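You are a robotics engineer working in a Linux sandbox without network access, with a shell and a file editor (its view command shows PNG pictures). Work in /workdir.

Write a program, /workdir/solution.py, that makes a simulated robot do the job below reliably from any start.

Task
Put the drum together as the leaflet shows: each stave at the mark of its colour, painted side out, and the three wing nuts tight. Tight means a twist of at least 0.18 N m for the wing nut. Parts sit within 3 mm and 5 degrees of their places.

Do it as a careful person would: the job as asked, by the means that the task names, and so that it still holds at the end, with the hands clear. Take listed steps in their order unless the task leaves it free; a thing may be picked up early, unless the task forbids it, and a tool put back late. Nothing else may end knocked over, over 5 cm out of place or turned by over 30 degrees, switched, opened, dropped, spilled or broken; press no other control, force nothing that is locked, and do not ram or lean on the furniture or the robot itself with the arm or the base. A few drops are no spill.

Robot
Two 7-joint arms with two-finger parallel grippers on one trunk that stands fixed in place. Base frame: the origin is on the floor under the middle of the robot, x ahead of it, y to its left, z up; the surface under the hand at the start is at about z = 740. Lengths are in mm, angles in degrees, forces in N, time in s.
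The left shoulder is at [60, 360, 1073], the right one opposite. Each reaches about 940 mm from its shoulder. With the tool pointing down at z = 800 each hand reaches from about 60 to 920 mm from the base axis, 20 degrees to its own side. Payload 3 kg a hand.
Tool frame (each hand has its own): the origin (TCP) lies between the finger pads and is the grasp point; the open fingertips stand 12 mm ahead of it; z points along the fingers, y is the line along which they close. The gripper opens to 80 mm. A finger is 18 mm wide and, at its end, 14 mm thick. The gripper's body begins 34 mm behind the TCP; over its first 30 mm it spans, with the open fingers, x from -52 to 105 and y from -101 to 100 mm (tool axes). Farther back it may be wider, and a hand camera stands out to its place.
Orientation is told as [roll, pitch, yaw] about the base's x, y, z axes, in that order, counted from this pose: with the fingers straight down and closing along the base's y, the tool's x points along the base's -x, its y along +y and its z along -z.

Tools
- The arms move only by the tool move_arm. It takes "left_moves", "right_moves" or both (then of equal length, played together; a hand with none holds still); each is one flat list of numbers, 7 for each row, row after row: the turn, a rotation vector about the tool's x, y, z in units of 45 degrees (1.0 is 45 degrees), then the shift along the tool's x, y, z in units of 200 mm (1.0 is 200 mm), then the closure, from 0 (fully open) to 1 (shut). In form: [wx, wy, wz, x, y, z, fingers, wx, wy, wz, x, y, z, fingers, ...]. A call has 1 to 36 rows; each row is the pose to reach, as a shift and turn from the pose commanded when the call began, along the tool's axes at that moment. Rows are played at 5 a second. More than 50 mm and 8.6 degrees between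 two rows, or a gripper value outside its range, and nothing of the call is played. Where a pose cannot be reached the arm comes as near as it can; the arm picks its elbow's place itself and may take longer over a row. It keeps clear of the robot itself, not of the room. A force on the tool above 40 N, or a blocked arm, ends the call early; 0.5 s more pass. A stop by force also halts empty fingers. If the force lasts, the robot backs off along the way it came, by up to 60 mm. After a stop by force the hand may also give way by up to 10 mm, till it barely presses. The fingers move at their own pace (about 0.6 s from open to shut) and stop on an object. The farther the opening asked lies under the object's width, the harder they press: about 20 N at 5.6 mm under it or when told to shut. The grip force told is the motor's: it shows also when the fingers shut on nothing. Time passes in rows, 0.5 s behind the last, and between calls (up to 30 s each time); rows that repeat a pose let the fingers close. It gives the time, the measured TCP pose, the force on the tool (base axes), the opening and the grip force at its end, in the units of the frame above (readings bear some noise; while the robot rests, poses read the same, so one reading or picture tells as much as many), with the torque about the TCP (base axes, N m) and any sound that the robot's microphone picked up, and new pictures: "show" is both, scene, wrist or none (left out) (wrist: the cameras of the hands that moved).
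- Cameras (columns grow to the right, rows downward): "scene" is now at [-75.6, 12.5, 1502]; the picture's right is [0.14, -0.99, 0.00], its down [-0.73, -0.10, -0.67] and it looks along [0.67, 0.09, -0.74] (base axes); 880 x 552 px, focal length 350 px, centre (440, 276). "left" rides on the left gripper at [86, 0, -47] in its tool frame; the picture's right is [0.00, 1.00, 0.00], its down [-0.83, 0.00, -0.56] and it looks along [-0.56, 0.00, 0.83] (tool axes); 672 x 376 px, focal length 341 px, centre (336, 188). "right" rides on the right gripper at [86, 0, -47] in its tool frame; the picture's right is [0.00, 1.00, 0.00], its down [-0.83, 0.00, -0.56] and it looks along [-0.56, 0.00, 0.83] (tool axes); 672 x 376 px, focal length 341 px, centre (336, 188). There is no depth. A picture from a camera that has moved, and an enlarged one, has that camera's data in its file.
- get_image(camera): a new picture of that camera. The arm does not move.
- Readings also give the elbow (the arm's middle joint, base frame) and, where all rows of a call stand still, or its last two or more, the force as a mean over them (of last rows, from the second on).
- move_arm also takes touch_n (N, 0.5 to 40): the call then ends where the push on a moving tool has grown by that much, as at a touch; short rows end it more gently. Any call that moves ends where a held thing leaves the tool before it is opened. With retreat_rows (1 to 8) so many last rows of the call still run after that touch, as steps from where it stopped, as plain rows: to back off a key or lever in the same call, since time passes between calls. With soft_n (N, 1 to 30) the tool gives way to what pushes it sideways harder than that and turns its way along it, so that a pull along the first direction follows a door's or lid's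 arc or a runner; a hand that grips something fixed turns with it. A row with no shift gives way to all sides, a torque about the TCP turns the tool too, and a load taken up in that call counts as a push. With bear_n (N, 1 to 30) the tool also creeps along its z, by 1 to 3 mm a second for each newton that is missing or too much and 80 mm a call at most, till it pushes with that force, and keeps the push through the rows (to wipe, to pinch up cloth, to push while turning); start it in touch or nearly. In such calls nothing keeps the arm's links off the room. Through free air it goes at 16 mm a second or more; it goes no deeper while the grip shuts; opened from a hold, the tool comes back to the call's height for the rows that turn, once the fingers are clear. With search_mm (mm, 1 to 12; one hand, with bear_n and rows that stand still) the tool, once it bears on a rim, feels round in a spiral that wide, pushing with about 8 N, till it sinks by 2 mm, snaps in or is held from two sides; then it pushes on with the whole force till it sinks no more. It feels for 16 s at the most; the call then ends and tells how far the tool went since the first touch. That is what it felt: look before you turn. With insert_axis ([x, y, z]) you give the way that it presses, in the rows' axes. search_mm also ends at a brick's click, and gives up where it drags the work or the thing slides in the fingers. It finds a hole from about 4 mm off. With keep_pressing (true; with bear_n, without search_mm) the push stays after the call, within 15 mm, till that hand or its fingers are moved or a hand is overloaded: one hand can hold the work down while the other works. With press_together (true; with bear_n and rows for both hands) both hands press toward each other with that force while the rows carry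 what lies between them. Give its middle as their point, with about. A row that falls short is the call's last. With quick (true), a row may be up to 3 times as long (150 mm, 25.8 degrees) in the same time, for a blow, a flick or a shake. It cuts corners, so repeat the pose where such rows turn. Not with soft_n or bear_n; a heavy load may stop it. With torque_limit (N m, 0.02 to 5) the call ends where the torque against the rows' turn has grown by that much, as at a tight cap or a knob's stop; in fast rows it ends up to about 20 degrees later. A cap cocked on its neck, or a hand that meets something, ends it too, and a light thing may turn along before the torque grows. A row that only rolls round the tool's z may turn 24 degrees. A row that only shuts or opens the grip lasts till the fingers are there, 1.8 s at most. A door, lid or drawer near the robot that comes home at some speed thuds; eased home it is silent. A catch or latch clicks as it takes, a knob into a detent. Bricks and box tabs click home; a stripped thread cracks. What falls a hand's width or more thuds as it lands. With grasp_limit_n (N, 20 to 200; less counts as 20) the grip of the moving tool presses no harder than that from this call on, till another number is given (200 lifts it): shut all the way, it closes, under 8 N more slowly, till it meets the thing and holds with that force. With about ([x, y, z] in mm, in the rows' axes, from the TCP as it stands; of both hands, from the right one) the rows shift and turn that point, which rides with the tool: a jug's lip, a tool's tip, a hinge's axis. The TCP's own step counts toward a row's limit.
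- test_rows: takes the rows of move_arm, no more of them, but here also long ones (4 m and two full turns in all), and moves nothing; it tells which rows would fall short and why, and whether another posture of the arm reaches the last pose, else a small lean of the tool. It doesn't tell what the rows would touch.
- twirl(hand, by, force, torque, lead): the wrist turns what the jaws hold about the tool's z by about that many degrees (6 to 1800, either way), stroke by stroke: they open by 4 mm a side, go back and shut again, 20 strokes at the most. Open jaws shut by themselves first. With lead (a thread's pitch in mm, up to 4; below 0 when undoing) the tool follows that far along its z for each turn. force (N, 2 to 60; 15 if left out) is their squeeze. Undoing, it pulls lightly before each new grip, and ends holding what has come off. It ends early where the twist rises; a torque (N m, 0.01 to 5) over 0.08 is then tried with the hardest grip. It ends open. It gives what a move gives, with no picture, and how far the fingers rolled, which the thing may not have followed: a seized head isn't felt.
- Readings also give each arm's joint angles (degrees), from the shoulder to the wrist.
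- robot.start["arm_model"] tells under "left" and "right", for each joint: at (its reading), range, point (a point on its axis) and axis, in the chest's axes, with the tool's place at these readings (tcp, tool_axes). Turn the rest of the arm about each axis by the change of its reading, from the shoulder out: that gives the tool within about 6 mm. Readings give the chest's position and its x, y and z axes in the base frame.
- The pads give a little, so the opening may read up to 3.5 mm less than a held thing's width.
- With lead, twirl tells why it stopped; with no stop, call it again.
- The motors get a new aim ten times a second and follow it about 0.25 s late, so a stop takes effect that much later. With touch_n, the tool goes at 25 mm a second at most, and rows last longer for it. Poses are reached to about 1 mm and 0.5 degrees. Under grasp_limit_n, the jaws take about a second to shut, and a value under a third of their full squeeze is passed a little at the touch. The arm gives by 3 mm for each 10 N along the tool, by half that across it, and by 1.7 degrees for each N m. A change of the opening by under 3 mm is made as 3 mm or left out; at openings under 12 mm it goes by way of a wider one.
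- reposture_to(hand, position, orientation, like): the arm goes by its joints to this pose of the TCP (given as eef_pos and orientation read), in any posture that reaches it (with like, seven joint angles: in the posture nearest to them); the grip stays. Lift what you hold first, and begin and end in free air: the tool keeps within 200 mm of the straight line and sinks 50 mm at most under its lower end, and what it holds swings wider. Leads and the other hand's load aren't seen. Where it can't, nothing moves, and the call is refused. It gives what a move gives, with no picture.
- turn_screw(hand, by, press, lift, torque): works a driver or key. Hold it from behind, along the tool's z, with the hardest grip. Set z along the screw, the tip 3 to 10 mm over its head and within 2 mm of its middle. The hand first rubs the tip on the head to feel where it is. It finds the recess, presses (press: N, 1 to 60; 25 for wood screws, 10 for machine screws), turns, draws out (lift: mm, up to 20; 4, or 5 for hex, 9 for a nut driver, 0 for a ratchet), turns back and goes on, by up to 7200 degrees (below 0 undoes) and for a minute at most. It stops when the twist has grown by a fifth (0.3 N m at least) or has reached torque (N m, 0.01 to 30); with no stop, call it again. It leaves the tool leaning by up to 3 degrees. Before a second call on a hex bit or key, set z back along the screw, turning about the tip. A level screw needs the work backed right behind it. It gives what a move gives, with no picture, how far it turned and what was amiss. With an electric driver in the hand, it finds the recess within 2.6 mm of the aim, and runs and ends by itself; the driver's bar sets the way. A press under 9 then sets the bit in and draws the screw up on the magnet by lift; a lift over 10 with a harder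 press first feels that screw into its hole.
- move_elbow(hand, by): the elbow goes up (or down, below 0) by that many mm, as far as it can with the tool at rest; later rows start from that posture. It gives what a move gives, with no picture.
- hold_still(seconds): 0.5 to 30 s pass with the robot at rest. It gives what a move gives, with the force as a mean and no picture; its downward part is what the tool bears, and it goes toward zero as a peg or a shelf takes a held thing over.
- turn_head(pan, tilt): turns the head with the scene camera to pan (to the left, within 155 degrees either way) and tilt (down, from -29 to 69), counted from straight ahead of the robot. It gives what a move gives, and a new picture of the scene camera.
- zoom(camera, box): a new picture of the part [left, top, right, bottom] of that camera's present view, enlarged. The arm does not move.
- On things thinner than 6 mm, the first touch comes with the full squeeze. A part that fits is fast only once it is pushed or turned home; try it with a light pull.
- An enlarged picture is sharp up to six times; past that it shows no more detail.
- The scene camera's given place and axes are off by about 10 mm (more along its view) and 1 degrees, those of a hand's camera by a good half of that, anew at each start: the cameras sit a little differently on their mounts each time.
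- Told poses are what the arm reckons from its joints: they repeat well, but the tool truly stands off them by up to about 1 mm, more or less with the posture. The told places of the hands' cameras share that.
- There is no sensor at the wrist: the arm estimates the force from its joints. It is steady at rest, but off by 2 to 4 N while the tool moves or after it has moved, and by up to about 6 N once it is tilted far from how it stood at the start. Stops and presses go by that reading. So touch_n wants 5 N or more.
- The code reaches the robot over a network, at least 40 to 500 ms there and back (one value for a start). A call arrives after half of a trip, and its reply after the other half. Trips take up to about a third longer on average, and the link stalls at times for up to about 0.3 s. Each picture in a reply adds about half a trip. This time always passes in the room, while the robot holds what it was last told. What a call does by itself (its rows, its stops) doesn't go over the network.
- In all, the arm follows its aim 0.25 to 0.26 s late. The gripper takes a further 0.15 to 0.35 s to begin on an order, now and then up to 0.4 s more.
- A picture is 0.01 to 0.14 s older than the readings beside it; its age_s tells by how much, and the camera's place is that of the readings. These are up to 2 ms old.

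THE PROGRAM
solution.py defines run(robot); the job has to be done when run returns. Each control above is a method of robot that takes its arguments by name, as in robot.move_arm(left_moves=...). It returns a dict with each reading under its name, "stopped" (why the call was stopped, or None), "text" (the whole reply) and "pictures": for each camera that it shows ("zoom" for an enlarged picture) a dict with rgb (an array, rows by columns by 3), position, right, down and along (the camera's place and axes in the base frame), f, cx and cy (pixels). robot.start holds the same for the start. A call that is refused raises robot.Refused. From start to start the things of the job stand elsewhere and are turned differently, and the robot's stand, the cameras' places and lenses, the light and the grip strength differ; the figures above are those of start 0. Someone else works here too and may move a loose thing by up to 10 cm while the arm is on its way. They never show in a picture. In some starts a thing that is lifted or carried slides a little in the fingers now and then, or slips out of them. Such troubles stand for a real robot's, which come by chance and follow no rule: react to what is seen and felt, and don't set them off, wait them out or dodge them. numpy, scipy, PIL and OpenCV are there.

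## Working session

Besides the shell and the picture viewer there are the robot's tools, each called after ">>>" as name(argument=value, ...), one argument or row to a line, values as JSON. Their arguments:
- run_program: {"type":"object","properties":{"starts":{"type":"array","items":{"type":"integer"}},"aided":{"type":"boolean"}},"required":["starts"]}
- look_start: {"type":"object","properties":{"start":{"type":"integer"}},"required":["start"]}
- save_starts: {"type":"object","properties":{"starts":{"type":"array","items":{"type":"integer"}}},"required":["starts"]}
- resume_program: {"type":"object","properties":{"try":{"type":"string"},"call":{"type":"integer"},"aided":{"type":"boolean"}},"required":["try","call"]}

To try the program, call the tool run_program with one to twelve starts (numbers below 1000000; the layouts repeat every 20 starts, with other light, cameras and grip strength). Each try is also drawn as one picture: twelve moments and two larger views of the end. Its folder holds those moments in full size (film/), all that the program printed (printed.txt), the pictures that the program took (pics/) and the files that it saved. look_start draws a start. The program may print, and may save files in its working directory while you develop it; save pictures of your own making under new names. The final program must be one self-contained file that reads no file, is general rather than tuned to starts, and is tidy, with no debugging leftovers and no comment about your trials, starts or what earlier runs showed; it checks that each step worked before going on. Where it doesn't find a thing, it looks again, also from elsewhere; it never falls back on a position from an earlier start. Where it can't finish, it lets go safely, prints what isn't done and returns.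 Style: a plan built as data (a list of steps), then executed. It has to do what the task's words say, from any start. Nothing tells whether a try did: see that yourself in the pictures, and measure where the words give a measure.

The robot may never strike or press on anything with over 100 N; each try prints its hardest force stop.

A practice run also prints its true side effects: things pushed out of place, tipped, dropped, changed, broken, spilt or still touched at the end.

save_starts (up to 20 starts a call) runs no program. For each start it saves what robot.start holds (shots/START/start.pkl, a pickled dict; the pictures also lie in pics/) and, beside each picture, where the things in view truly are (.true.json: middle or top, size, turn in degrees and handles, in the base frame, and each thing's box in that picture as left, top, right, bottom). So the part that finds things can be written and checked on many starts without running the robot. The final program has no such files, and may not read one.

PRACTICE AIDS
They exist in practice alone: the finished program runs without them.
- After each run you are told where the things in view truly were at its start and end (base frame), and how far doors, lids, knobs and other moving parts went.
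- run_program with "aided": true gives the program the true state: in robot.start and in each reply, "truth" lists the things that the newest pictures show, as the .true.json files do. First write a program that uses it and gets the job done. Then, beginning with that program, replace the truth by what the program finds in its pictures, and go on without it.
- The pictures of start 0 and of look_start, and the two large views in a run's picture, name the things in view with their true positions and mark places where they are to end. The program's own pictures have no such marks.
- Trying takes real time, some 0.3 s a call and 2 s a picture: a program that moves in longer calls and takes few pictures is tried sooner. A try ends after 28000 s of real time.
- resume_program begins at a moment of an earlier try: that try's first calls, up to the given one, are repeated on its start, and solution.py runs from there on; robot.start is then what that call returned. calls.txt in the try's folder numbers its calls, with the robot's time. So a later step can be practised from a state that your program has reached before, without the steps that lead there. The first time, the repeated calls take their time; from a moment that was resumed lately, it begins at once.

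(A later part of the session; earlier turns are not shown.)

```bash
cd /workdir && cat src/h_work.py
```

```text
# ---------------------------------------------------------------- the work

TIGHT, TORQUE_LIMIT = 0.33, 0.55
NUT_SEAT, NUT_START = 191.0, 196.0
OVER_NUT = pose(15.5 * Z, FINGERS_DOWN)
ANY_WAY = span(180, 15)[1:]


class Step:
    """One line of the plan: an action of the worker's, and for a part its seat, a pose in the base's frame.

    entry is how far above the seat the part first meets what takes it, above how far it is held to be
    aimed, and short how far it may be let go. turns are the turns about its axis that leave it
    the same, and lean is how far the tool may lean meanwhile.
    """

    def __init__(self, action, kind, seat=None, entry=0.0, above=50.0, short=0.0, turns=(0,), lean=20.0, colour=None):
        self.action, self.kind, self.colour = action, kind, colour
        self.seat, self.entry, self.above, self.short, self.turns, self.lean = seat, entry, above, short, turns, lean
        self.part, self.done = None, False

    @property
    def name(self):
        return f"{self.colour} {self.kind}" if self.colour else self.kind

    def fits(self, part, base):
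        """Whether the part is in this step's seat. A nut may be anywhere on its thread."""
        local = inv(base.pose @ self.seat) @ part.pose
        off = middle_of(part, local) - part.shape.cloud.mean(0)
        if self.kind == "nut":
            off[2] -= np.clip(off[2], NUT_SEAT - NUT_START, 0)
        upright = abs(local[2, 2]) if self.kind == "buffer" else local[2, 2]
        turned = min(abs(wrap(heading(local[:, 0]) - a)) for a in self.turns)
        return part.name == self.name and norm(off) < 3.5 and upright > 0.995 and turned < 8


def make_plan(marks):
    """The leaflet's steps, in its order. marks are the colours at the base's nine slots."""
    slots = [spin(Z, 20 + 40 * k - 90) @ shift(0, SLOT_RADIUS + 0.15, BASE_HEIGHT + STAVE_LENGTH) for k in range(9)]
    rods = [polar(ROD_RADIUS, 120 * k) for k in range(3)]
    return [
        *(Step("place", "stave", slot, entry=TENON, above=154, lean=42, colour=colour)
          for colour in ("red", "white", "blue") for slot, mark in zip(slots, marks) if mark == colour),
        Step("place", "ring", shift(z=140), entry=6.4, above=34, turns=ANY_WAY),
        Step("place", "head", shift(z=154), entry=7, above=34, turns=ANY_WAY),
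        Step("place", "hoop", shift(z=163), entry=24, above=50, short=6, turns=(0, 120, 240)),
        *(Step("place", "buffer", pose(rod + 179 * Z), entry=21, above=46, turns=ANY_WAY, lean=28) for rod in rods),
        *(Step("place", "nut", pose(rod + NUT_START * Z), entry=4, above=30, turns=ANY_WAY, lean=3) for rod in rods),
        Step("tighten", "nuts"),
    ]


class Worker:
    def __init__(self, robot):
        self.rig = Rig(robot)
        self.bench = Bench(self.rig)
        self.planner = Planner(self.rig, self.bench)
        self.router = Router(self.planner)
        self.plan, self.origin, self.idle = [], None, {hand: [] for hand in HANDS}

    # ---- looking

    def prepare(self):
        """Finds the base, sets the three cameras right on it, finds the parts and makes the plan."""
        rig, bench = self.rig, self.bench
        for hand in HANDS:
            start = rig.tool(hand)
            rig.move(hand, raised(start, max(1100 - start[2, 3], 0)), self.planner.parking(hand), step=45)
        wide, overview = rig.look_wide(), bench.overview()
        if find_base(overview, bench.base) < SHOWS["base"]:
            raise Trouble("the base is not in sight")
        seen_base = bench.base.pose
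        bench.base.pose = level(raised(seen_base, TABLE - seen_base[2, 3]))
        for hand in "right", "left":
            self.planner.call_up(hand)
            target, views = at(bench.base.pose) + BASE_HEIGHT * Z, []
            for yaw, aside, opening in (-45, -90, 80), (-20, 110, 30), (45, 90, 55), (20, -110, 15):
                axes = downward(heading(target - rig.arms[hand].points[0]) + yaw)
                rig.move(hand, pose(target - axes @ apply(CAMERA, [aside, 0, 345]), axes), opening=opening)
                views.append(rig.look(hand))
            bench.calibrate(hand, views)
        bench.take_stock(wide, overview, seen_base)
        self.plan = make_plan(bench.marks)

    def look_round(self, spot):
        """Pictures of a spot from two sides, by the nearer hand."""
        rig, views = self.rig, []
        hand = min(HANDS, key=lambda h: norm(rig.arms[h].points[0] - spot))
        self.planner.call_up(hand)
        for yaw in -65, 65:
            axes = downward(heading(spot - rig.arms[hand].points[0]) + yaw)
            tool = pose(spot - axes @ apply(CAMERA, (self.bench.floor + 350 - spot[2]) * Z), axes)
            with contextlib.suppress(Trouble):
                self.planner.travel(hand, self.planner.drawn_in(rig.arms[hand], tool), 80)
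                views.append(rig.look(hand))
        return views

    def survey(self):
        """Looks at all things anew, seeks those that are not where they were, and notes which steps still hold."""
        bench = self.bench
        self.clear_hands()
        overview = bench.overview()
        bench.track_base(overview)
        bench.track_rack(overview)
        latest = [step.kind for step in self.plan if step.done][-1:]
        covered = [step.part for step in self.plan if step.done and step.kind not in latest]
        likely = [middle_of(p)[:2] for p in bench.missing() if norm(middle_of(p)[:2]) > 200][:1] + [at(bench.base.pose)[:2]]
        for k, spot in enumerate(likely + list(grid([480, 720], [-280, 20, 320]))):
            if k >= len(likely) and not bench.missing():
                break
            views = [overview] + self.look_round(np.r_[spot, bench.floor + 40])
            bench.review(views, [p for p in bench.parts if p not in covered])
            bench.find_missing(views, spot + [[-230], [230]])
            if k == len(likely) - 1:
                bench.find_missing([overview])
        for step in self.plan:
            if step.action == "place" and step.part not in covered:
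                step.part = next((p for p in bench.bodies if step.fits(p, bench.base)), None)
                step.done = step.part is not None
        for part in bench.parts:
            part.placed = any(step.part is part for step in self.plan)

    def sight(self, hand, part):
        """Measures the base and the held part in one pair of pictures."""
        rig, bench = self.rig, self.bench
        load = apply(rig.where(part), part.shape.cloud)
        close, scene = rig.look(hand), rig.look_at(np.concatenate([bench.drum_outline(), load]))
        bench.track_base(scene, close)
        bench.track_held([close, scene], part)

    # ---- taking and leaving

    def pick(self, move):
        """Takes the part. Tells whether it was where the move was planned for."""
        rig, bench, planner = self.rig, self.bench, self.planner
        hand, part, planned = move.hand, move.part, move.part.pose
        planner.call_up(hand)
        planner.travel(hand, backed(planned @ move.grasp.tool, 38), move.grasp.opening)
        bench.relocate(rig.look(hand), part)
        if displacement(part, planned) > 7:
            return False
        grasp = min(planner.grasps(part), key=lambda g: np.abs((g.tool - move.grasp.tool)[:3] * [30, 30, 30, 1]).sum())
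        tool = part.pose @ grasp.tool
        rig.move(hand, backed(tool, 26))
        if rig.feel_way(hand, tool, 4) > 2.5:
            rig.move(hand, backed(tool, 38))
            raise Trouble(f"something is in the way of the fingers at the {part.name}")
        if grasp.flush:
            rig.feel_way(hand, raised(tool, -4), 1, 5)
        if abs(rig.set_fingers(hand, 0) - grasp.width) > 3:
            rig.set_fingers(hand, grasp.opening)
            rig.move(hand, backed(tool, 38))
            raise Trouble(f"the fingers missed the {part.name}")
        self.origin = part.pose
        self.take(hand, part, grasp)
        if rig.feel_way(hand, raised(rig.tool(hand), 24), 5, 10) > 4:
            rig.feel_way(hand, tool)
            self.let_go(hand, grasp.opening)
            raise Trouble(f"the {part.name} does not come away")
        return True

    def take(self, hand, part, grasp):
        self.rig.take(hand, part)
        part.pose = shift(y=-(part.pose @ grasp.tool)[1, 3]) @ part.pose

    def let_go(self, hand, opening):
        self.rig.release(hand)
        self.rig.set_fingers(hand, opening)
        self.rig.move(hand, backed(self.rig.tool(hand), 38), step=12)

    def put_down(self, hand, part, goal, opening):
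        rig = self.rig
        self.planner.travel(hand, raised(goal @ inv(part.pose), 25))
        self.bench.track_held([rig.look(hand)], part)
        rig.feel_way(hand, raised(goal @ inv(part.pose), 7), 4)
        rig.feel_way(hand, raised(goal @ inv(part.pose), -3), 1, 5)
        rig.move(hand, raised(rig.tool(hand), 1))
        self.let_go(hand, opening)
        part.pose = self.router.settled(part, goal)

    def clear_hands(self):
        """Puts back what the hands hold, and parks them."""
        for hand, part in self.rig.held.items():
            if part:
                grasp = Grasp(inv(part.pose), min(self.rig.opening(hand) + 14, 80), self.rig.opening(hand))
                move = self.router.racking(part, hand, grasp)
                try:
                    self.put_down(hand, part, move.goal if move else self.origin, grasp.opening)
                except Trouble:
                    if part.hand:
                        self.rig.feel_way(hand, raised(self.rig.tool(hand), -300), 5)
                        self.let_go(hand, grasp.opening)
                    part.known = False
        for hand in sorted(HANDS, key=lambda h: -self.rig.tool(h)[2, 3]):
            self.planner.park(hand)

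    def hand_over(self, giver, part, grasp):
        rig, bench, taker = self.rig, self.bench, other(giver)
        self.planner.travel(giver, self.router.meeting(giver, inv(part.pose)) @ inv(part.pose))
        bench.track_held([rig.look(giver)], part)
        rig.move(taker, backed(rig.where(part) @ grasp.tool, 150), backed(rig.where(part) @ grasp.tool, 38), opening=grasp.opening)
        bench.track_held([rig.look(taker)], part)
        tool = rig.where(part) @ grasp.tool
        if rig.feel_way(taker, tool, 4) > 3 or abs(rig.set_fingers(taker, 0) - grasp.width) > 3:
            rig.set_fingers(taker, grasp.opening)
            rig.move(taker, backed(tool, 150))
            raise Trouble(f"the {taker} hand missed the {part.name}")
        rig.release(giver)
        self.take(taker, part, grasp)
        rig.set_fingers(giver, 66)
        rig.move(giver, backed(rig.tool(giver), 120), step=15)
        self.planner.park(giver)

    # ---- the steps

    def insert(self, hand, part, step, seat):
        """Brings the held part over its seat and lowers it in, trying round about where it meets an edge."""
        rig, bench = self.rig, self.bench
        outward = seat[:3, 1] * 6 if step.kind == "stave" else np.zeros(3)

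        def aim(rise, aside=np.zeros(3)):
            return raised(bench.base.pose @ pose(aside) @ seat @ inv(part.pose), rise)

        for _ in range(3):
            self.planner.travel(hand, aim(step.above, outward))
            self.sight(hand, part)
            if norm((at(aim(step.above, outward)) - at(rig.tool(hand)))[:2]) < 12:
                break
        rig.move(hand, aim(step.above - 8, outward))
        points = part.shape.cloud[abs(part.shape.cloud[:, 2] - part.shape.cloud[:, 2].min()) < 1]
        for nudge in [(0, 0), (0, 0), *polar(0.9, [0, 180, 90, 270])[:, :2], *polar(1.7, span(180, 45)[1:])[:, :2]]:
            if rig.feel_way(hand, aim(step.entry + 9, outward), 5) > 4:
                raise Trouble(f"the {part.name} met something on its way down")
            self.sight(hand, part)
            aside = seat[:3, :2] @ nudge
            rig.settle(hand, aim(step.entry + 3, aside), apply(part.pose, points))
            rig.feel_way(hand, raised(rig.tool(hand), -7), 1)
            proud = (rig.tool(hand) - aim(0))[2, 3]
            if proud < step.entry - 2:
                rig.feel_way(hand, raised(rig.tool(hand), -proud - 4), 2, 9)
                proud = (rig.tool(hand) - aim(0))[2, 3]
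            if proud < min(step.short + 3, step.entry - 2):
                return
            rig.move(hand, raised(rig.tool(hand), step.entry + 8 - proud), step=6)
        raise Trouble(f"the {part.name} does not go in")

    def place(self, step):
        """Brings a part for the step one move nearer to its seat."""
        bench, move = self.bench, self.router.first_move(step)
        hand, part, grasp, seat = move.hand, move.part, move.grasp, inv(bench.base.pose) @ move.goal
        if not self.pick(move):
            return
        if not move.seats:
            return self.put_down(hand, part, move.goal, grasp.opening)
        if move.second:
            self.hand_over(hand, part, move.second)
            hand, grasp = other(hand), move.second
        self.insert(hand, part, step, seat)
        if step.kind == "nut":
            self.start_nut(hand, part)
        else:
            self.let_go(hand, grasp.width + 10)
            part.pose = bench.base.pose @ seat
        step.part, step.done, part.placed = part, True, True
        if step.kind == "nut":
            self.run_down(hand, part)
            self.leave_nut(hand, part)
        self.check_seat(hand, part)

    def check_seat(self, hand, part):
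        close = self.rig.look(hand)
        if part.kind == "nut" or not self.bench.seated([close], part):
            self.bench.track_base(self.rig.look_at(self.bench.drum_outline()), close)
            if not self.bench.seated([close], part):
                raise Trouble(f"the {part.name} does not sit right")

    # ---- the nuts

    def start_nut(self, hand, nut):
        """Turns the nut, which sits on the rod's tip, onto the thread and lets go."""
        self.rig.roll(hand, 250, 12, bear_n=5)
        self.rig.release(hand)
        nut.pose = level(nut.pose)
        self.rig.set_fingers(hand, WINGS_OPEN)

    def grip_barrel(self, hand, nut):
        """Takes the nut by its barrel, with the wings between the fingers, which drive them where the barrel slips.

        Returns how far the wrist can turn from there.
        """
        rig, arm = self.rig, self.rig.arms[hand]
        tool = min(nut.pose @ spin(Z, [68, 248]) @ OVER_NUT, key=lambda t: abs(arm.wrist(t) - 55))
        if abs(arm.wrist(tool) - arm.wrist(rig.tool(hand))) > 10:
            rig.roll(hand, arm.wrist(rig.tool(hand)) - arm.wrist(tool), 22)
        rig.move(hand, tool)
        if not 13 < rig.set_fingers(hand, 0) < 30:
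            rig.set_fingers(hand, WINGS_OPEN)
            raise Trouble("the fingers missed a nut's barrel")
        return 150 + arm.wrist(tool)

    def stroke(self, hand, nut, by, each):
        turned, stopped = self.rig.roll(hand, by, each, torque_limit=TORQUE_LIMIT)
        nut.pose = raised(nut.pose, -PITCH * turned / 360) @ spin(Z, -turned)
        return stopped

    def run_down(self, hand, nut):
        """Turns the nut down till it nearly meets the buffer."""
        stopped = False
        while not stopped and (slack := 360 * (nut.pose[2, 3] - self.bench.floor - NUT_SEAT - 0.3) / PITCH) > 30:
            stopped = self.stroke(hand, nut, min(slack, self.grip_barrel(hand, nut)), 20)
            self.rig.set_fingers(hand, WINGS_OPEN)

    def pull_tight(self, hand, nut):
        """Turns the nut bit by bit till the wrist has borne the full twist twice. Returns the turn, or None."""
        rig, turned, room, twists = self.rig, 0, 0, [0.2]
        while turned < 720 and sum(twist >= TIGHT for twist in twists[-4:]) < 2:
            if room < 15:
                rig.set_fingers(hand, WINGS_OPEN)
                self.idle[hand].append(rig.moment(hand)[2])
                room = self.grip_barrel(hand, nut)
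            by = 15 if max(twists[-2:]) < 0.17 else 5
            stopped = self.stroke(hand, nut, by, 4)
            twists.append(TORQUE_LIMIT if stopped else rig.moment(hand)[2] - np.median(self.idle[hand]))
            turned, room = turned + by, room - by
        rig.set_fingers(hand, WINGS_OPEN)
        return turned if turned < 720 else None

    def reach_nut(self, nut):
        """Brings the open fingers of the handier hand round the wings of a nut on its rod. Returns that hand."""
        rig, planner = self.rig, self.planner
        ways = [(planner.strain(hand, tool, WINGS_OPEN, nut) + planner.parked(hand), hand, tool)
                for hand in HANDS for tool in nut.pose @ spin(Z, [0, 180]) @ OVER_NUT]
        _, hand, tool = min(ways, key=lambda w: w[0])
        grasp = inv(nut.pose) @ tool
        planner.call_up(hand)
        planner.travel(hand, backed(tool, 42), WINGS_OPEN)
        self.idle[hand].append(rig.moment(hand)[2])
        self.check_seat(hand, nut)
        if rig.feel_way(hand, nut.pose @ grasp, 4) > 3:
            raise Trouble("something is in the way of the fingers at a nut")
        return hand

    def leave_nut(self, hand, nut):
        """Lifts the open fingers off, and turns the hand so that its camera faces the wings."""
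        rig, wrist = self.rig, self.rig.arms[hand].wrist
        tools = [t for t in nut.pose @ spin(Z, [0, 180]) @ OVER_NUT if abs(wrist(t)) < 150]
        tool = min(tools, key=lambda t: abs(wrist(t) - wrist(rig.tool(hand))))
        rig.move(hand, backed(rig.tool(hand), 20), backed(tool, 42))
        self.idle[hand].append(rig.moment(hand)[2])

    def tighten(self, step):
        """Goes round the nuts till all three are found tight one after the other."""
        firm = 0
        for nut in [s.part for s in self.plan if s.kind == "nut"] * 5:
            hand = self.reach_nut(nut)
            self.run_down(hand, nut)
            turned = self.pull_tight(hand, nut)
            self.leave_nut(hand, nut)
            firm = firm + 1 if turned and turned < 50 else 0
            if firm == 3:
                step.done = True
                return
        raise Trouble("the nuts do not get tight")

    # ---- the whole job

    def do(self, step):
        for _ in range(8):
            getattr(self, step.action)(step)
            if step.done:
                return
        raise Trouble(f"the {step.name} does not get to its place")

    def carry_out(self):
        """Works through the plan. After a trouble it looks anew, till that has been in vain too often."""
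        furthest = in_vain = 0
        for attempt in range(20):
            try:
                if attempt:
                    self.survey()
                for step in self.plan:
                    if not step.done:
                        self.do(step)
                return
            except Trouble as trouble:
                print(trouble)
            done = sum(step.done for step in self.plan)
            furthest, in_vain = max(furthest, done), 1 if done > furthest else in_vain + 1
            if in_vain > 5:
                return


def run(robot):
    worker = Worker(robot)
    worker.prepare()
    worker.carry_out()
    worker.clear_hands()
    print("not done:", [step.name for step in worker.plan if not step.done])
```

```bash
cd /workdir && cat build.py hooks.py rp.py lq.py ed.py; ls runs | tail -20
```

```text
"""build.py [final] | [stop=N] [state=file] [patch=file]"""
import sys,glob,base64
A=dict(a.split('=',1) if '=' in a else (a,1) for a in sys.argv[1:])
s=''.join(open(f).read() for f in sorted(glob.glob('/workdir/src/*.py')))
if 'final' not in A:
    st=base64.b64encode(open(A['state'],'rb').read()).decode() if 'state' in A else ''
    s+=f"\nFIRST={int(A['state'][-8:-4]) if 'state' in A else 0}\nSTOP={A.get('stop',99)}\nSTATE={st!r}\nPATCH={open(A['patch']).read() if 'patch' in A else ''!r}\n"+open('/workdir/hooks.py').read()
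open('/workdir/solution.py','w').write(s); compile(s,'solution.py','exec'); print(len(s.split('\n')),'lines')


# ======== development hooks
import pickle as _pk, zlib as _z, time as _t, traceback as _tb, base64 as _b64, io as _io
np.set_printoptions(precision=2,suppress=True,linewidth=200)
_LOG=open('log.txt','w') if not globals().get('OFFLINE') else __import__('sys').stdout
np.set_printoptions(legacy='1.25')
def say(*a): print(*a,file=_LOG,flush=True)
def _six(T): return np.r_[at(T),turn_of(T)]
def _strip(o):
    if isinstance(o,dict): return {k:(('crc',_z.crc32(np.ascontiguousarray(v).tobytes())) if k=='rgb' else _strip(v)) for k,v in o.items()}
    return o
class _Rec:
    def __init__(s,robot): s.robot=robot; s.start=robot.start; s.Refused=robot.Refused; s.n=FIRST; s.f=open('calls.pkl','wb'); _pk.dump(dict(_strip(robot.start),first=FIRST),s.f)
    def __getattr__(s,name):
        def call(**k):
            s.n+=1
            try: r=getattr(s.robot,name)(**k)
            except s.robot.Refused as e:
                _pk.dump((name,k,str(e)),s.f); s.f.flush(); say('#',s.n,name,'REFUSED',e); raise
            _pk.dump((name,k,_strip(r)),s.f); s.f.flush()
            if name=='move_arm':
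                h='left' if 'left_moves' in k else 'right'
                ex=[x for x in r['text'].split('\n') if not any(q in x for q in('clock','_eef_pos','_orientation','_contact_f','_moment','_gripper_','_joint an','_elbow','chest ','head pan','joints allow'))]
                say('  #',s.n,h[0],len(k[h+'_moves'])//7,{a:b for a,b in k.items() if 'moves' not in a} or '','t',r['clock'],r[h+'_eef_pos'],r[h+'_orientation'],'F',r[h+'_contact_force'],'M',r[h+'_moment'],'w',r[h+'_gripper_width'],r[h+'_gripper_force'],ex or '')
            return r
        return call
_SHAPES={k:v for k,v in globals().items() if isinstance(v,Shape)}
_CLS={k:v for k,v in globals().items() if isinstance(v,type)}
class _P(_pk.Pickler):
    def persistent_id(s,o):
        if isinstance(o,Shape):
            for k,v in _SHAPES.items():
                if v is o: return 'S'+k
        if isinstance(o,type) and _CLS.get(o.__name__) is o and o.__name__ not in('cKDTree','Rotation'): return 'C'+o.__name__
        if hasattr(o,'Refused') and not isinstance(o,type): return 'R'
def _dump(w):
    w.bench.crowd=(None,None,None); w.rig.wide=dict(w.rig.wide); rgb=w.rig.wide['rgb']; w.rig.wide['rgb']=np.shape(rgb)
    rd=w.rig.reading; w.rig.reading={k:v for k,v in rd.items() if k not in('pictures','truth')}
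    f=_io.BytesIO(); _P(f).dump(w); w.rig.wide['rgb']=rgb; return _z.compress(f.getvalue())
def _undump(data,robot):
    class U(_pk.Unpickler):
        def persistent_load(s,k): return robot if k=='R' else (_SHAPES if k[0]=='S' else _CLS)[k[1:]]
    w=U(_io.BytesIO(_z.decompress(data))).load(); w.rig.wide['rgb']=np.zeros(w.rig.wide['rgb'],np.uint8); return w
def _wrap(cls,name,after=None,before=None):
    f=getattr(cls,name)
    def g(s,*a,**k):
        pre=before(s,*a,**k) if before else None; t=_t.process_time()
        r=f(s,*a,**k)
        if after: say(' ',name,*after(s,r,pre,*a,**k),'(%.1fs)'%(_t.process_time()-t))
        return r
    setattr(cls,name,g)
def _before_do(s,step):
    i=s.plan.index(step); n=getattr(s.rig.robot,'n',0); say('== step',i,step.name,'call',n,'t',s.rig.reading['clock'])
    if not globals().get('OFFLINE'): open('state_%02d_%04d.bin'%(i,n),'wb').write(_dump(s))
    if i>=STOP: raise SystemExit
_wrap(Worker,'do',before=_before_do)
def _before_survey(s):
    n=getattr(s.rig.robot,'n',0); say('== survey call',n,'t',s.rig.reading['clock'])
    if not globals().get('OFFLINE'): s.surveying=True; open('state_99_%04d.bin'%n,'wb').write(_dump(s)); s.surveying=False
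_wrap(Worker,'survey',lambda s,r,p:(''.join('+' if x.done else '-' for x in s.plan),[b.name for b in s.bench.missing()]),_before_survey)
_wrap(Router,'first_move',lambda s,r,p,*a:(r.part.name,_six(r.part.pose).round(),round(r.cost,2),r.hand,'grasp',_six(r.grasp.tool@spin(Y,180)).round(),'seat' if r.seats else ('stage',_six(r.goal).round().tolist()),'PASS' if r.second else ''))
_wrap(Bench,'calibrate',lambda s,r,p,h,v:(h,_six(s.rig.mounts[h].pose),'base',_six(s.base.pose),[round(support([x],s.base,[]),2) for x in v],[round(support([x],x.fingers[HANDS.index(h)],[]),2) for x in v]))
_wrap(Bench,'take_stock',lambda s,r,p,*a:(_six(s.rig.mounts['scene'].pose),s.marks,[(b.name,at(b.pose).round().tolist()) for b in s.bodies if b.kind!='stave']))
_wrap(Bench,'find_missing',lambda s,r,p,*a:([(b.name,_six(b.pose).round().tolist() if b.known else None) for b in p],),lambda s,*a:[b for b in s.parts if not b.known])
_wrap(Bench,'track_base',lambda s,r,p,sc,cl=None:(_six(s.base.pose),'sup',[round(support([v],s.base,s.bodies),2) for v in(sc,cl) if v],'scene off',_six(inv(pose(middle_of(s.base)))@sc.pose@inv(sc.told@s.rig.mounts['scene'].pose)@pose(middle_of(s.base)))))
_wrap(Bench,'track_held',lambda s,r,p,v,part:(round(r,2),[round(support([x],part,s.bodies),2) for x in v],'moved',_six(part.pose@inv(p))),lambda s,v,part:part.pose)
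_wrap(Bench,'spot',lambda s,r,p,v,part,*a:(part.name,round(r[0],2),'at',at(r[1]),'moved',at(r[1])-at(p),turn_of(r[1]@inv(p))),lambda s,v,part,*a:part.pose)
_wrap(Worker,'pull_tight',lambda s,r,p,h,nut,*a:(h,r,_six(nut.pose),'idle',np.median(s.idle[h]).round(2)))
_wrap(Bench,'track_rack',lambda s,r,p,v:(_six(s.rack.pose),_six(p)),lambda s,v:s.rack.pose)
_wrap(Bench,'review',lambda s,r,p,v,parts:([b.name for b in parts if not b.known],))
_wrap(Bench,'identify',lambda s,r,p,v,kind,f:(kind,_six(f),'z',f[:3,2],'y',f[:3,1]))
_T=Trouble.__init__
def _ti(s,*a): _T(s,*a); say('!! TROUBLE',*a)
Trouble.__init__=_ti
_run=run
def _replan(w):
    w.__dict__.setdefault('idle',dict(left=[],right=[]))
    w.bench.__dict__.setdefault('ghosts',[]); w.__dict__.setdefault('origin',None)
    w.plan+=make_plan(w.bench.marks)[len(w.plan):]; w.router=Router(w.planner)
    for a,b in zip(w.plan,make_plan(w.bench.marks)): a.__dict__={**b.__dict__,**{k:v for k,v in a.__dict__.items() if k in('part','done')}}
    for a in w.plan:
        if a.done and a.kind=='buffer': a.part.pose=w.bench.base.pose@a.seat
def run(robot):
    rec=_Rec(robot)
    try:
        if STATE:
            w=_undump(_b64.b64decode(STATE),rec); w.rig.reading=robot.start; w.router=Router(w.planner); _replan(w); exec(PATCH,dict(globals(),w=w)); w.bench.__dict__.setdefault('ghosts',[]); w.__dict__.setdefault('origin',None); getattr(w,'surveying',False) and w.survey(); w.carry_out(); w.clear_hands(); print([s.name for s in w.plan if not s.done])
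        else: _run(rec)
    except SystemExit: pass
    except Exception: say(_tb.format_exc()); print(_tb.format_exc()[-120:])
    say('cpu',_t.process_time())
"""offline replay: from rp import *; R=Replay(run); w=R.worker(step) ..."""
OFFLINE=True; STOP=99; STATE=''; PATCH=''
exec(open('/workdir/dv.py').read())
exec(open('/workdir/hooks.py').read())
import zlib
class End(Exception): pass
class Replay:
    class Refused(Exception): pass
    def __init__(s,run):
        s.run=run if run.startswith('/') else '/workdir/runs/'+run; s.calls=[]
        with open(s.run+'/calls.pkl','rb') as f:
            s._start=pickle.load(f)
            while True:
                try: s.calls.append(pickle.load(f))
                except Exception: break
        s.files=sorted(glob.glob(s.run+'/pics/*.png')); s.crc={}; s.n=0; s.i=0
        c=s.run+'/crc.pkl'
        if os.path.exists(c): s.crc=pickle.load(open(c,'rb'))
        else:
            for f in s.files: s.crc[zlib.crc32(np.ascontiguousarray(np.array(Image.open(f).convert('RGB'))).tobytes())]=f
            pickle.dump(s.crc,open(c,'wb'))
        s.start=s.fill(s._start); s.n=s._start.get('first',0); s.calls=[('none',{},s._start)]*s.n+s.calls
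    def fill(s,o):
        if isinstance(o,dict): return {k:((np.array(Image.open(s.crc[v[1]]).convert('RGB')) if v[1] in s.crc else np.zeros((552,880,3),np.uint8)) if k=='rgb' else s.fill(v)) for k,v in o.items()}
        return o
    def __getattr__(s,name):
        if name.startswith('_'): raise AttributeError(name)
        def call(**k):
            if s.n>=len(s.calls): raise End('no more calls')
            nm,kk,r=s.calls[s.n]
            if nm!=name: raise End(f'call {s.n+1} differs: {nm} vs {name}')
            s.n+=1
            if isinstance(r,str): raise s.Refused(r)
            return s.fill(r)
        return call
    def states(s): return sorted(os.path.basename(f) for f in glob.glob(s.run+'/state_*.bin'))
    def worker(s,name):
        f=sorted(glob.glob(s.run+f'/state_{name}*.bin'))[0]; w=_undump(open(f,'rb').read(),s); s.n=int(f[-8:-4]); _replan(w); w.rig.reading=s.reading(s.n); return w
    def reading(s,n):
        while n>0 and (isinstance(s.calls[n-1][2],str) or 'left_eef_pos' not in s.calls[n-1][2]): n-=1
        return s.calls[n-1][2] if n else s.start
    def view(s,w,n):
        """the picture of call n, with the worker's mounts"""
        nm,k,r=s.calls[n-1]; w.rig.reading=s.reading(n); r=s.fill(r); cam=list(r['pictures'])[0]
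        return w.rig.view(r['pictures'][cam],'scene' if cam=='zoom' else cam)
    def mosaic(s,w,n):
        """the overview whose first tile is call n"""
        tiles=[]; m=n
        while m<=len(s.calls) and s.calls[m-1][0]=='zoom' and abs(np.diff(s.calls[m-1][1]['box'][::2])[0]-220)<1e-6: tiles.append(s.calls[m-1]); m+=1
        ys=sorted({t[1]['box'][1] for t in tiles}); rows=[[s.fill(t[2])['pictures']['zoom'] for t in tiles if t[1]['box'][1]==y] for y in ys]
        w.rig.reading=s.reading(n)
        return w.rig.view(dict(rows[0][0],rgb=np.vstack([np.hstack([t['rgb'] for t in r]) for r in rows])),'scene')
    def list(s,a=0,b=9999):
        print(' '.join(f"{i+1}:{c[1].get('camera','')[:1].upper() if c[0]=='get_image' else 'Z'}" for i,c in enumerate(s.calls) if c[0] in('zoom','get_image') and a<=i+1<=b))
"""lq.py run [pattern-to-start] [n lines] [-a: with moves]"""
import sys,re
a=[x for x in sys.argv[1:] if x not in('-a',)]; L=open(f'/workdir/runs/{a[0]}/log.txt').read().split('\n'); pat=a[1] if len(a)>1 else ''; n=int(a[2]) if len(a)>2 else 60
i=next((k for k,l in enumerate(L) if re.search(pat,l)),len(L)); c=0
for l in L[i:]:
    if l.startswith('  #') and '-a' not in sys.argv: continue
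    if '-a' not in sys.argv and re.match(r'  (track_base|track_held|find_missing \[\])',l): continue
    l=re.sub(r"'(left|right)_mean force: \[[^\]]*\]',? ?",'',l).replace('[]','')
    l=re.sub(r"stopped in row (\d+) \(\w+ hand\): the force on the tool changed by as much as was asked[^\"']*",r'TOUCH@\1',l)
    l=re.sub(r' M \[[^\]]*\]','',l.replace("'touch_n': ",'T').replace(', ',' ')); l=re.sub(r'\s+',' ',l).replace('[ ','[').replace(' ]',']').replace('.0 ',' ').replace('.0]',']').replace('. ',' ').replace('.]',']')
    print(l.strip()[:170]); c+=1
    if c>=n: break
def sub(f,a,b,c=1):
    f=f if '.' in f else [x for x in __import__('glob').glob('/workdir/src/*.py') if x.split('/')[-1].startswith(f)][0]
    s=open(f).read(); assert a in s,(f,a); assert c==0 or s.count(a)==1,('many',a); open(f,'w').write(s.replace(a,b))
031_start5
031_start6
031_start7
031_start8
031_start9
032_start1
033_start1
034_start1
035_start1
036_start1
037_start1
038_start7
039_start21
039_start22
039_start23
039_start24
039_start25
039_start26
039_start28
039_start35
```

```bash
cd /workdir && cat tq.py; python tq.py 039_start24 | cut -c1-600; echo; python tq.py 039_start23 | cut -c1-700; cat dv.py | head -60
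```

```text
import sys,re
for run in sys.argv[1:]:
  M=[]
  for l in open(f'/workdir/runs/{run}/log.txt'):
    if l.startswith('== step 18'): M=[]
    if 'torque_limit' in l: M.append(re.search(r' M \[[^,]*, [^,]*, ([^\]]*)\]',l).group(1)+('!' if 'stopped' in l else ''))
    if 'pull_tight' in l: print(re.sub(r'\s+',' ',l)[11:70],len(M),' '.join(M[-9:])); M=[]
    if 'EXP' in l or 'TROUBLE' in l: print(l.strip())
!! TROUBLE the fingers missed a nut's barrel
 right None [578.29 189.79 929.1 -0. 0. 147.42] idle -0.04  63 0.18 -0.02 0.16 0.13 0.16 0.26 0.1 0.43 0.35
 right 150 [498.39 38.24 930.68 -0. -0. -8.94] idle -0.04 ( 17 0.15 -0.11 -0.01 -0.02 -0.02 -0.07 0.41 0.15 0.35
 right 65 [670.05 45.42 930.92 0. -0. 156.05] idle -0.04 (0 16 0.23 0.09 0.23 0.19 0.11 0.31 0.23 -0.04 0.35
 right 20 [578.29 190.01 929.09 -0. 0. 147.3 ] idle -0.05 ( 4 0.17 0.11 0.53 0.59
 right 335 [493.03 41.01 929.77 0. -0. 31.39] idle -0.04 (0 31 0.1 0.19 0.12 0.19 0.07 0.21 0.32 0.06 0.3
 right 95 [663.14 37. 930.89 -0. 0. 71.51] idle -0.05 (0.0s 15 0.21 0.31 0.13 0.14 0.03 0.12 0.14 0.33 0.45
 right 15 [581.72 188.35 929.05 -0. 0. 147.33] idle -0.04 ( 3 0.15 0.3 0.56
 right 120 [489.73 44.6 929.35 0. -0. -80.71] idle -0.04 (0 20 0.17 0.15 0.15 0.21 0.01 0.01 0.28 0.37 0.31
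 right 100 [660.85 36.52 930.57 0. 0. -15.63] idle -0.04 (0 16 -0.07 0.26 0.32 0.21 -0.02 0.17 0.28 0.31 0.3
 right 30 [581.9 189.53 928.85 -0. -0. 131.01] idle -0.05 ( 6 0.13 0.18 0.4 0.27 0.02 0.52
!! TROUBLE something is in the way of the fingers at a nut
 left 30 [583.27 188.36 928.89 -0. 0. 124.29] idle 0.08 (0. 4 -0.04 0.13 0.19! 0.45!
 left 60 [ 445.32 87.79 929.2 0. -0. -150.14] idle 0.06 (0. 8 0.37 0.37 0.29 0.14 0.19 0.21 0.46 0.4
 left 30 [601.1 16.04 930.43 0. 0. -55.59] idle 0.04 (0.0s) 6 0.11 0.34 0.26 0.34 0.38 0.4
 left 20 [585.75 186.22 929.02 -0. 0. 118.87] idle 0.06 (0. 4 0.23 0.23 0.57 0.6
 left 55 [441.43 93.91 929.4 0. -0. 163.95] idle 0.04 (0.0s 11 0.26 0.34 0.33 0.29 0.32 0.5 0.26 0.32 0.39
 left 15 [593.62 12.34 930.39 0. 0. -61. ] idle 0.02 (0.0s) 3 0.12 0.37 0.43
 left 30 [589.69 183.55 928.88 -0. 0. 115.85] idle 0.06 (0. 4 0.19 0.14 0.15! 0.61
 left 30 [439.83 102.53 929.37 -0. 0. 143.04] idle 0.06 (0. 4 0.12 0.14 0.67 0.86

 left 560 [722.13 1.06 929.79 0. -0. 49.86] idle 0.02 (0.1s 40 -0.01 0.01 0.08 -0.03 0.17 0.18 0.29 0.36 0.44
 left 215 [581.24 94.79 930.76 -0. -0. 176.5 ] idle 0.02 (0 24 0.23 0.21 0.06 0.25 0.17 0.18 0.42 0.29 0.58
 left 435 [568.22 -75.31 930.08 -0. 0. 7.56] idle 0.02 (0.1 35 0.16 0.11 0.06 0.15 0.15 0.27 0.23 0.53 0.6
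 left 25 [727.07 -9.19 929.89 0. -0. 25.36] idle 0.01 (0.0s 5 0.29 0.22 0.64 0.33 0.42
!! TROUBLE something is in the way of the fingers at a nut
 left 115 [723.99 -10.48 929.57 -0. -0. -72.65] idle 0.01 ( 23 0.26 0.27 0.33 0.19 0.07 0.23 0.1 0.06! 0.0!
!! TROUBLE the base is not where it was
!! TROUBLE the base is not where it was
!! TROUBLE the base is not where it was
!! TROUBLE the base is not where it was
!! TROUBLE the base is not where it was
import json, glob, time, pickle, sys, os
from PIL import Image
for _f in sorted(glob.glob('/workdir/src/*.py')): exec(compile(open(_f).read(),_f,'exec'))
import dev
from dev import load, save, mosaic_of
np.set_printoptions(precision=2,suppress=True,linewidth=170)
def overlay(v,bodies,others=(),s=2,crop=True,col=(0,255,0),pad=25,maxw=1000,fingers=False):
    pts=[]
    for b in list(bodies)+(v.fingers if fingers else []):
        e=v.showing(b,list(others)+list(bodies)); pts.append(v.project(apply(v.carrier(b)@b.pose,e[:,0])))
    pts=np.concatenate(pts); lo=np.zeros(2,int); hi=v.size
    if crop and len(pts): lo=np.maximum(pts.min(0)-pad,0).astype(int); hi=np.minimum(pts.max(0)+pad,v.size).astype(int)
    s=maxw/max(hi[0]-lo[0],(hi[1]-lo[1])*1.2)
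    im=cv2.resize(v.rgb[lo[1]:hi[1],lo[0]:hi[0]],None,fx=s,fy=s,interpolation=cv2.INTER_CUBIC)
    im=(255*(im/255.)**.75).astype(np.uint8)
    for u in pts: cv2.circle(im,tuple(np.round(((u-lo)*s-.5)*16).astype(int).tolist()),18,col,-1,cv2.LINE_AA,4)
    return im
def mount(e):
    m=Mount(); m.pose=pose(e[:3],turn(e[3:6])); return m
def six(T): return np.r_[at(T),turn_of(T)]
NOM=pose([86,0,-47.2],np.column_stack([[0,1,0],[-.8274,0,-.5616],[-.5616,0,.8274]]))
def hview(f,m,w=None):
    c=load(f); v=View(c,m); h='left' if 'left' in f else 'right'
    return View(c,m,{h:v.told@inv(NOM)},{h:w} if w is not None else None)
def tune(make,P,data,refit=None,reaches=(2,1.5,1,.7,.7,.7)):
    """data: list of (view, body, others); make(**P)->shape"""
    keys=list(P)
    for reach in reaches:
        sh=make(**P)
        for v,b,o in data: b.shape=sh
        if refit: refit()
        D=[]
        for k in keys:
            s2=make(**{**P,k:P[k]+1e-4}); D.append((s2.edges[:,0]-sh.edges[:,0])/1e-4)
        D=np.stack(D,1); idx={tuple(e[:2].ravel().round(6)):i for i,e in enumerate(sh.edges)}
        A=[];B=[];W=[]
        for v,b,o in data:
            e=v.showing(b,o)
            if not len(e): continue
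            ii=[idx[tuple(x[:2].ravel().round(6))] for x in e]
            px,ac,off,w,wd=edge_candidates(v,b,e,reach)
            F=v.carrier(b)@b.pose
            J=np.stack([((v.project(apply(F,e[:,0]+1e-3*D[ii,k]))-px)*ac).sum(1)/1e-3 for k in range(len(keys))],1)
            sh_=w*np.exp(-.5*(off/(wd[:,None]*.45))**2); sh_/=sh_.sum(1,keepdims=True)+.15
            A.append(J); W.append(sh_.sum(1)); B.append((sh_*off).sum(1))
        A=np.concatenate(A);W=np.concatenate(W);B=np.concatenate(B)
        N=A.T@(A*W[:,None])+np.eye(len(keys))*.5
        d=np.linalg.solve(N,A.T@B)
        for k,x in zip(keys,d): P[k]+=x
    print({k:round(float(x),2) for k,x in P.items()}); print('last',d.round(2))
    return P
RUNS=sorted(glob.glob('/workdir/runs/015_start*')+glob.glob('/workdir/runs/016_start*'),key=lambda r:int(r.split('start')[1]))
def truths(s):
    T={}
    for f in glob.glob(f'/workdir/shots/{s%20}/pics/*.true.json'):
        for t in json.load(open(f))['things']: T[(t['name'],tuple(t['centre']))]=t
    return list(T.values())
```

```bash
cd /workdir && cat t26.py; python t26.py 039 nut | cut -c1-200 | head -60
```

```text
import re,glob,sys
for d in sorted(glob.glob('runs/'+sys.argv[1]+'*')):
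    L=open(d+'/log.txt').read().split('\n'); kind=None; out=[]; bz=740
    for i,l in enumerate(L):
        m=re.match(r'== step (\d+) (.*) call',l)
        if m: kind=m.group(2); out.append('|') if kind==sys.argv[2] else None
        if l.startswith('  track_base'): bz=float(re.search(r'\[\s*\S+\s+\S+\s+(\S+)',l).group(1))
        if kind==sys.argv[2]:
            if 'first_move' in l and 'seat' in l: out.append('g'+re.search(r'grasp \[(.*?)\]',l).group(1).split()[2])
            if 'track_held' in l: out.append('h'+re.search(r'track_held (\S+)',l).group(1)+'/'+str(round(max(abs(float(x)) for x in re.search(r'moved \[(.*?)\]',l).group(1).split()[3:]),1)))
            if re.search(r"# \d+ \w 7 \{'touch_n': 7",l) and 'track_held' in ''.join(L[i-5:i]):
                z=float(re.search(r' t \S+ \[\S+ \S+ (\S+)\]',l).group(1)); out.append('Z%.1f%s'%(z-bz,'!' if 'stopped' in l else ''))
            if 'bear_n' in l:
                z=float(re.search(r' t \S+ \[\S+ \S+ (\S+)\]',l).group(1)); out.append('B%.1f'%(z-bz)+str(re.search(r'F (\[.*?\])',l).group(1)))
    print(d[5:],' '.join(out).replace('|','\n    ')[:900])
039_start21 
039_start22 
     h0.83/1.0 g19. h0.78/0.3 h0.78/0.1 Z216.5 B215.7[-3.7, 0.1, 4.2] 
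     h0.83/0.7 g19. h0.8/0.6 h0.78/0.2 Z215.4 B214.4[-3.7, -0.8, 4.9] 
     h0.88/0.5 
     
     
     
     
    
039_start23 
     g19. h0.7/0.6 h0.69/0.3 Z216.1 B215.3[3.2, -1.4, 5.1] 
     g19. h0.73/0.2 h0.71/0.2 Z214.7 B213.8[-0.5, -1.2, 5.6] 
     h0.81/0.7 g19. h0.68/0.6 h0.77/0.6 Z220.5 B219.5[-4.8, 2.8, 4.0]
039_start24 
     g19. h0.69/0.7 h0.7/0.4 Z215.2 B213.1[0.8, -0.2, 5.2] 
     h0.78/0.6 g19. h0.79/0.4 h0.74/0.5 Z215.8 B212.9[1.2, -1.9, 6.0] 
     h0.77/0.5 g19. h0.68/1.1 h0.7/0.6 Z215.2 B214.0[-0.2, -1.7, 4.3]
039_start25 
     h0.78/0.8 g19. h0.73/0.4 h0.7/0.3 Z216.4! B215.6[-1.9, 0.5, 4.2] 
     h0.78/0.8 g19. h0.83/0.4 h0.83/0.2 Z215.6 B215.0[-0.5, 2.7, 5.9] 
     
     
     
     
     
    
039_start26 
039_start28 
     g19. h0.67/0.3 h0.67/0.1 Z215.7 B214.9[5.1, 0.8, 5.1] 
     h0.78/0.6 g19. h0.77/0.3 h0.76/0.1 Z215.9! h0.75/0.5 Z216.8! h0.77/3.2 Z217.2! h0.77/3.7 Z216.2! B214.0[-5.7, 4.9, 3.6] 
     g19. 
     g19. 
     h0.78/0.4 g19. h0.55/0.8 h0.67/2.1 Z223.5! h0.47/5.3 Z224.6! h0.67/1.0 Z224.0! h0.63/1.0 Z223.8! h0.65/0.9 Z223.4! h0.65/0.2 Z223.5! h0.6/0.9 Z223.6! h0.64/0.2 Z223.8! h0.6/0.4 Z223.8! h0.65/0.8 
039_start35 
```

```bash
cd /workdir && python lq.py 039_start28 "== step 16" 75 -a | cut -c1-200
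```

```text
== step 16 nut call 604 t 998.2
first_move nut [798 -313 748 81 60 -82] 2.17 right grasp [-7 -0 17 98 0 -151] ('stage' [458 98 743 14 23 -61]) (2.3s)
# 605 r 16 t 1005.2 [789.3 -344.4 789.2] [-0.3 -24.2 73.3] F [1 1 -1.5] w 54 0.1
spot nut 0.66 at [797.82 -311.15 748.06] moved [-0.63 2.15 0.06] [0.35 0 1.13] (0.1s)
# 607 r 2 t 1006.8 [790.3 -337.4 778.8] [0.1 -24 74.1] F [-0.6 0.2 -0.9] w 54 0.1
# 608 r 7 {T7.0} t 1008.9 [793 -328.2 755.1] [0.1 -24 74.1] F [0.2 0.3 -0.7] w 54 0.1
# 609 r 5 {T5} t 1010.5 [793.3 -328.1 755.1] [0.1 -24 74.1] F [0.4 -0.2 -1.7] w 54 0.1 ["TOUCH@5's line as far along as the tool got"]
# 610 r 2 t 1012.5 [793.5 -328.1 755.3] [0.1 -24 74.1] F [0.4 -0.2 -1.8] w 38.9 43.9
# 611 r 5 {T10} t 1014.1 [793.5 -327.9 778.6] [0.1 -24 74.1] F [0.1 0.4 -1.8] w 38.9 44.1
# 612 r 34 t 1023 [456.4 95.6 786.1] [0.2 40.2 118.6] F [1.1 2.4 2.1] w 38.9 44.7
track_held 0.78 [0.69] moved [-0.03 -0.39 -0.36 0.44 0.56 -0.18] (0.2s)
# 614 r 5 {T7.0} t 1025 [458.1 97.3 769.1] [-0.1 39.8 117.3] F [1.5 1.5 2.3] w 38.9 44.2
# 615 r 11 {T5} t 1028 [458.9 97.4 761.2] [-0.1 39.8 117.9] F [2.7 1.5 1.9] w 38.9 44.2 ["TOUCH@11's line as far along as the tool got"]
# 616 r 2 t 1029 [458.8 97.3 762.2] [-0.1 39.8 117.8] F [2.8 1.2 1.2] w 38.9 44.1
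# 617 r 2 t 1030.5 [458.9 97.3 762.2] [-0.1 39.8 117.8] F [3 1.2 1.2] w 54 0.1
# 618 r 5 t 1032.2 [447.5 118.8 791.6] [-0.1 39.8 117.8] F [1.2 1.6 1.1] w 54 0
first_move nut [460 95 739 0 -0 -62] 0.68 left grasp [0 0 19 -0 0 0] seat (0.6s)
# 619 r 29 t 1039.2 [379 -598.4 1102.4] [-0.3 0 0] F [0.2 1.3 -0.9] w 54 0
# 621 l 23 t 1046.8 [460.2 94.6 796.9] [0 0 -62.2] F [-0.6 0.6 -0.4] w 54 0.1
spot nut 0.76 at [458.74 98.96 739.78] moved [-1.26 3.96 0.31] [-0.25 0.17 0.11] (0.1s)
# 623 l 2 t 1048.2 [458.8 99 784.8] [0 0 -61.6] F [-0.9 0.5 -0.4] w 54 0.1
# 624 l 7 {T7.0} t 1050.2 [458.8 98.5 758.3] [-0.1 0 -61.7] F [-1.1 0.9 -0.5] w 54 0.1
# 625 l 2 t 1051.7 [458.8 98.9 758.3] [-0.1 0 -62.1] F [-0.7 1.3 -0.6] w 38.9 43.9
# 626 l 5 {T10} t 1053.3 [458.4 98.7 782.2] [-0.1 0 -62.1] F [-1.4 1.2 -1.2] w 38.9 43.7
# 627 l 23 t 1058.7 [584.9 92 984.8] [-0.3 0.1 44.4] F [-1.4 1.1 -1.8] w 38.9 43.8
track_base [634.31 4.51 739.6 -0 0.02 -0.6] sup [0.68 0.56] scene off [0.13 0.21 0.4 0.01 0.01 -0.09] (0.2s)
track_held 0.77 [0.82 0.57] moved [1.34 -0.72 -0.76 0.05 0 -0.35] (0.5s)
# 630 l 2 t 1060.8 [586.1 92.1 975.4] [0.1 -0.2 44] F [-1 0 -0.4] w 38.9 43.3
# 631 l 2 {T7.0} t 1061.9 [585.9 93.1 965.9] [0.1 -0.2 44] F [-1.4 1.8 -0.4] w 38.9 44
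track_base [634.08 4.89 739.65 -0.03 -0 -0.59] sup [0.67 0.55] scene off [0.05 0.58 0.12 0.01 -0 -0.02] (0.2s)
track_held 0.76 [0.81 0.56] moved [0.03 0.02 -0.24 0.1 -0.11 0.03] (0.5s)
# 634 l 3 t 1064.3 [586.1 92.1 960.6] [0 0.3 43.7] F [-1.3 1.6 -0.5] w 38.9 44.2
# 635 l 3 t 1065.5 [586.1 92.7 959.9] [0 0.3 43.7] F [0.1 1.1 -0.8] w 38.9 44.2
# 636 l 7 {T7.0} t 1067.6 [585.9 93.2 955.5] [-0.1 0.3 43.7] F [-0.9 0.5 -0.5] w 38.9 43.5 ["TOUCH@7's line as far along as the tool got"]
# 637 l 3 t 1068.8 [586.3 92.9 964.4] [0 0.3 43.7] F [-1.4 1.4 -1.6] w 38.9 44.3
# 638 l 1 {T7.0} t 1069.6 [586.3 92.9 966.5] [0 0.3 43.7] F [-0.7 0.8 -0.9] w 38.9 43.7
track_base [633.25 6.61 739.56 -0.02 -0.02 -0.81] sup [0.67 0.56] scene off [-0.16 0.48 0.16 0.01 -0 0] (0.2s)
track_held 0.75 [0.81 0.55] moved [0.18 0.01 0.61 0.02 -0.45 0.2] (0.5s)
# 641 l 3 t 1072 [585.1 94.8 960.8] [0 0.3 44.2] F [-0.8 0.8 -1.2] w 38.9 44.2
# 642 l 3 t 1073.3 [585.7 94.4 960.7] [0 0.3 43.7] F [-0.4 0.4 -0.4] w 38.9 43.3
# 643 l 3 t 1074.5 [585.5 94.3 960.4] [-0.1 0.7 44] F [-1.2 0.5 -1.6] w 38.9 44.1
# 644 l 4 t 1076 [586 95.7 961] [-0.1 0.7 44] F [0.5 0.7 -1.5] w 38.9 43.9
# 645 l 7 {T7.0} t 1078.3 [586.2 95.3 956.4] [-0.1 0.7 44] F [-1.2 1.4 -0.8] w 38.9 44.2 ["TOUCH@7's line as far along as the tool got"]
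# 646 l 3 t 1079.6 [585.7 95.6 965.5] [-0.1 0.7 44] F [-0.1 -0.2 -1] w 38.9 43.8
# 647 l 1 {T7.0} t 1080.5 [586 94.1 966.8] [0.3 0.3 43.5] F [-0.3 1.2 -2] w 38.9 44.4
track_base [633.35 6.77 739.7 -0.01 0.01 -0.98] sup [0.67 0.55] scene off [-0.04 0.57 0.29 0.01 0.01 -0.07] (0.2s)
track_held 0.77 [0.83 0.56] moved [-0.19 0.07 0.16 -0.1 3.23 -0.42] (0.5s)
# 650 l 3 t 1082.9 [586.8 95.8 961.2] [0 -2.6 43.5] F [-1 -0.4 -2.2] w 38.9 43.7
# 651 l 3 t 1084.2 [586.2 95.2 960.5] [0 -2.6 43] F [-0.5 1.2 -0.9] w 38.9 44.1
# 652 l 4 t 1085.6 [586.4 95.3 961] [0 -2.6 43.5] F [-0.7 1.4 -1.2] w 38.9 43.8
# 653 l 3 t 1086.9 [587.1 95.6 961.7] [-0.1 -2.6 43.2] F [-0.5 0.6 -2] w 38.9 44.3
# 654 l 7 {T7.0} t 1089.1 [586.3 95.6 956.9] [-0.1 -2.7 43.2] F [-1.2 0.6 -0.1] w 38.9 44.2 ["TOUCH@7's line as far along as the tool got"]
# 655 l 3 t 1090.3 [586.9 95.4 966] [-0.1 -2.6 43.2] F [-0.3 0.9 -2.4] w 38.9 44.1
# 656 l 1 {T7.0} t 1091.2 [586.1 95.5 967.1] [-0.1 -2.7 43.2] F [-0.4 0.3 -2.5] w 38.9 43.6
track_base [633.49 6.92 739.73 -0.01 0.02 -1.12] sup [0.68 0.55] scene off [0.14 0.53 0.34 0.01 0.01 -0.08] (0.2s)
track_held 0.77 [0.81 0.57] moved [0.17 0.01 0.11 -0.16 3.67 -0.17] (0.6s)
# 659 l 3 t 1093.7 [585.5 93.9 961.1] [0.1 -6.4 42.7] F [-1.4 0.5 -0.8] w 38.9 43.4
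# 660 l 4 t 1095.1 [586.3 94.6 961.2] [-0.3 -6 43.3] F [-1.1 0.5 -0.8] w 38.9 44
# 661 l 3 t 1096.3 [585.4 94.5 961.4] [-0.2 -6.7 42.8] F [-0.4 0.7 -1.1] w 38.9 43.8
# 662 l 3 t 1097.6 [585.8 95 961.1] [-0.3 -6.3 43.1] F [-1.4 -0.5 -1.1] w 38.9 44
# 663 l 7 {T7.0} t 1099.9 [585.5 95.6 955.9] [-0.3 -6.3 43.1] F [-0.8 2 -1.2] w 38.9 44.7 ["TOUCH@7's line as far along as the tool got"]
# 664 l 3 {T9} t 1101.3 [585.5 95.6 955.9] [-0.3 -6.3 43.1] F [-0.2 1.7 -1.6] w 38.9 44.2 ["TOUCH@3's line as far along as the tool got"]
# 665 l 21 {'bear_n': 5} t 1106.1 [585.7 95.5 953.7] [-4.9 2.5 153.2] F [-5.7 4.9 3.6] w 39.1 44.4
# 666 l 2 t 1108.4 [585.3 95.9 953.3] [-4.7 2.5 153.2] F [-0.8 0.7 -1.1] w 54.2 0
# 667 l 12 t 1111.4 [586.4 95 952] [0.1 -6.3 40.5] F [-1 0.5 -0.3] w 54.2 0
# 668 l 2 t 1112.5 [590.6 94.8 952.1] [0.2 0.2 41.3] F [-1.3 0.1 0.1] w 54.2 0.1
# 669 l 2 t 1114.4 [589.8 96 952] [0.3 0.2 41.4] F [-3.5 4 0.3] w 14.9 44.3
# 670 l 14 {'torque_limit': 0.55} t 1117.8 [590.8 97.6 954] [-0.1 -0.1 137.9] F [-5.9 9.6 6.8] w 14.9 43.4
# 671 l 2 t 1120.3 [590.9 97.7 954.1] [0 0 137.2] F [-0.4 0.9 -1.6] w 54 0
# 672 l 9 t 1122.8 [590.4 95.4 950.6] [-0.2 -0.1 -40.5] F [-1.6 0.8 -0.9] w 54 0.1
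# 673 l 2 t 1123.8 [590.4 95.3 950.6] [0.2 0.3 -41.5] F [0 1.2 -0.2] w 54 0
# 674 l 2 t 1125.5 [591.1 97 950.4] [0.2 0.2 -41.4] F [-0.4 4.3 -1.1] w 14.9 44.1
# 675 l 9 {'torque_limit': 0.55} t 1127.9 [592.7 100.4 955.3] [-0.7 -0.3 138.7] F [0.7 13.6 8.1] w 14.9 44.3
# 676 l 2 t 1130.4 [592.1 100.7 955.2] [-0.6 -0.1 138.7] F [-0.9 0.6 -1.2] w 54 0.1
# 677 l 9 t 1132.8 [590.3 94.5 950.5] [0.3 0.1 -41] F [-1 0.4 -2] w 54 0
```

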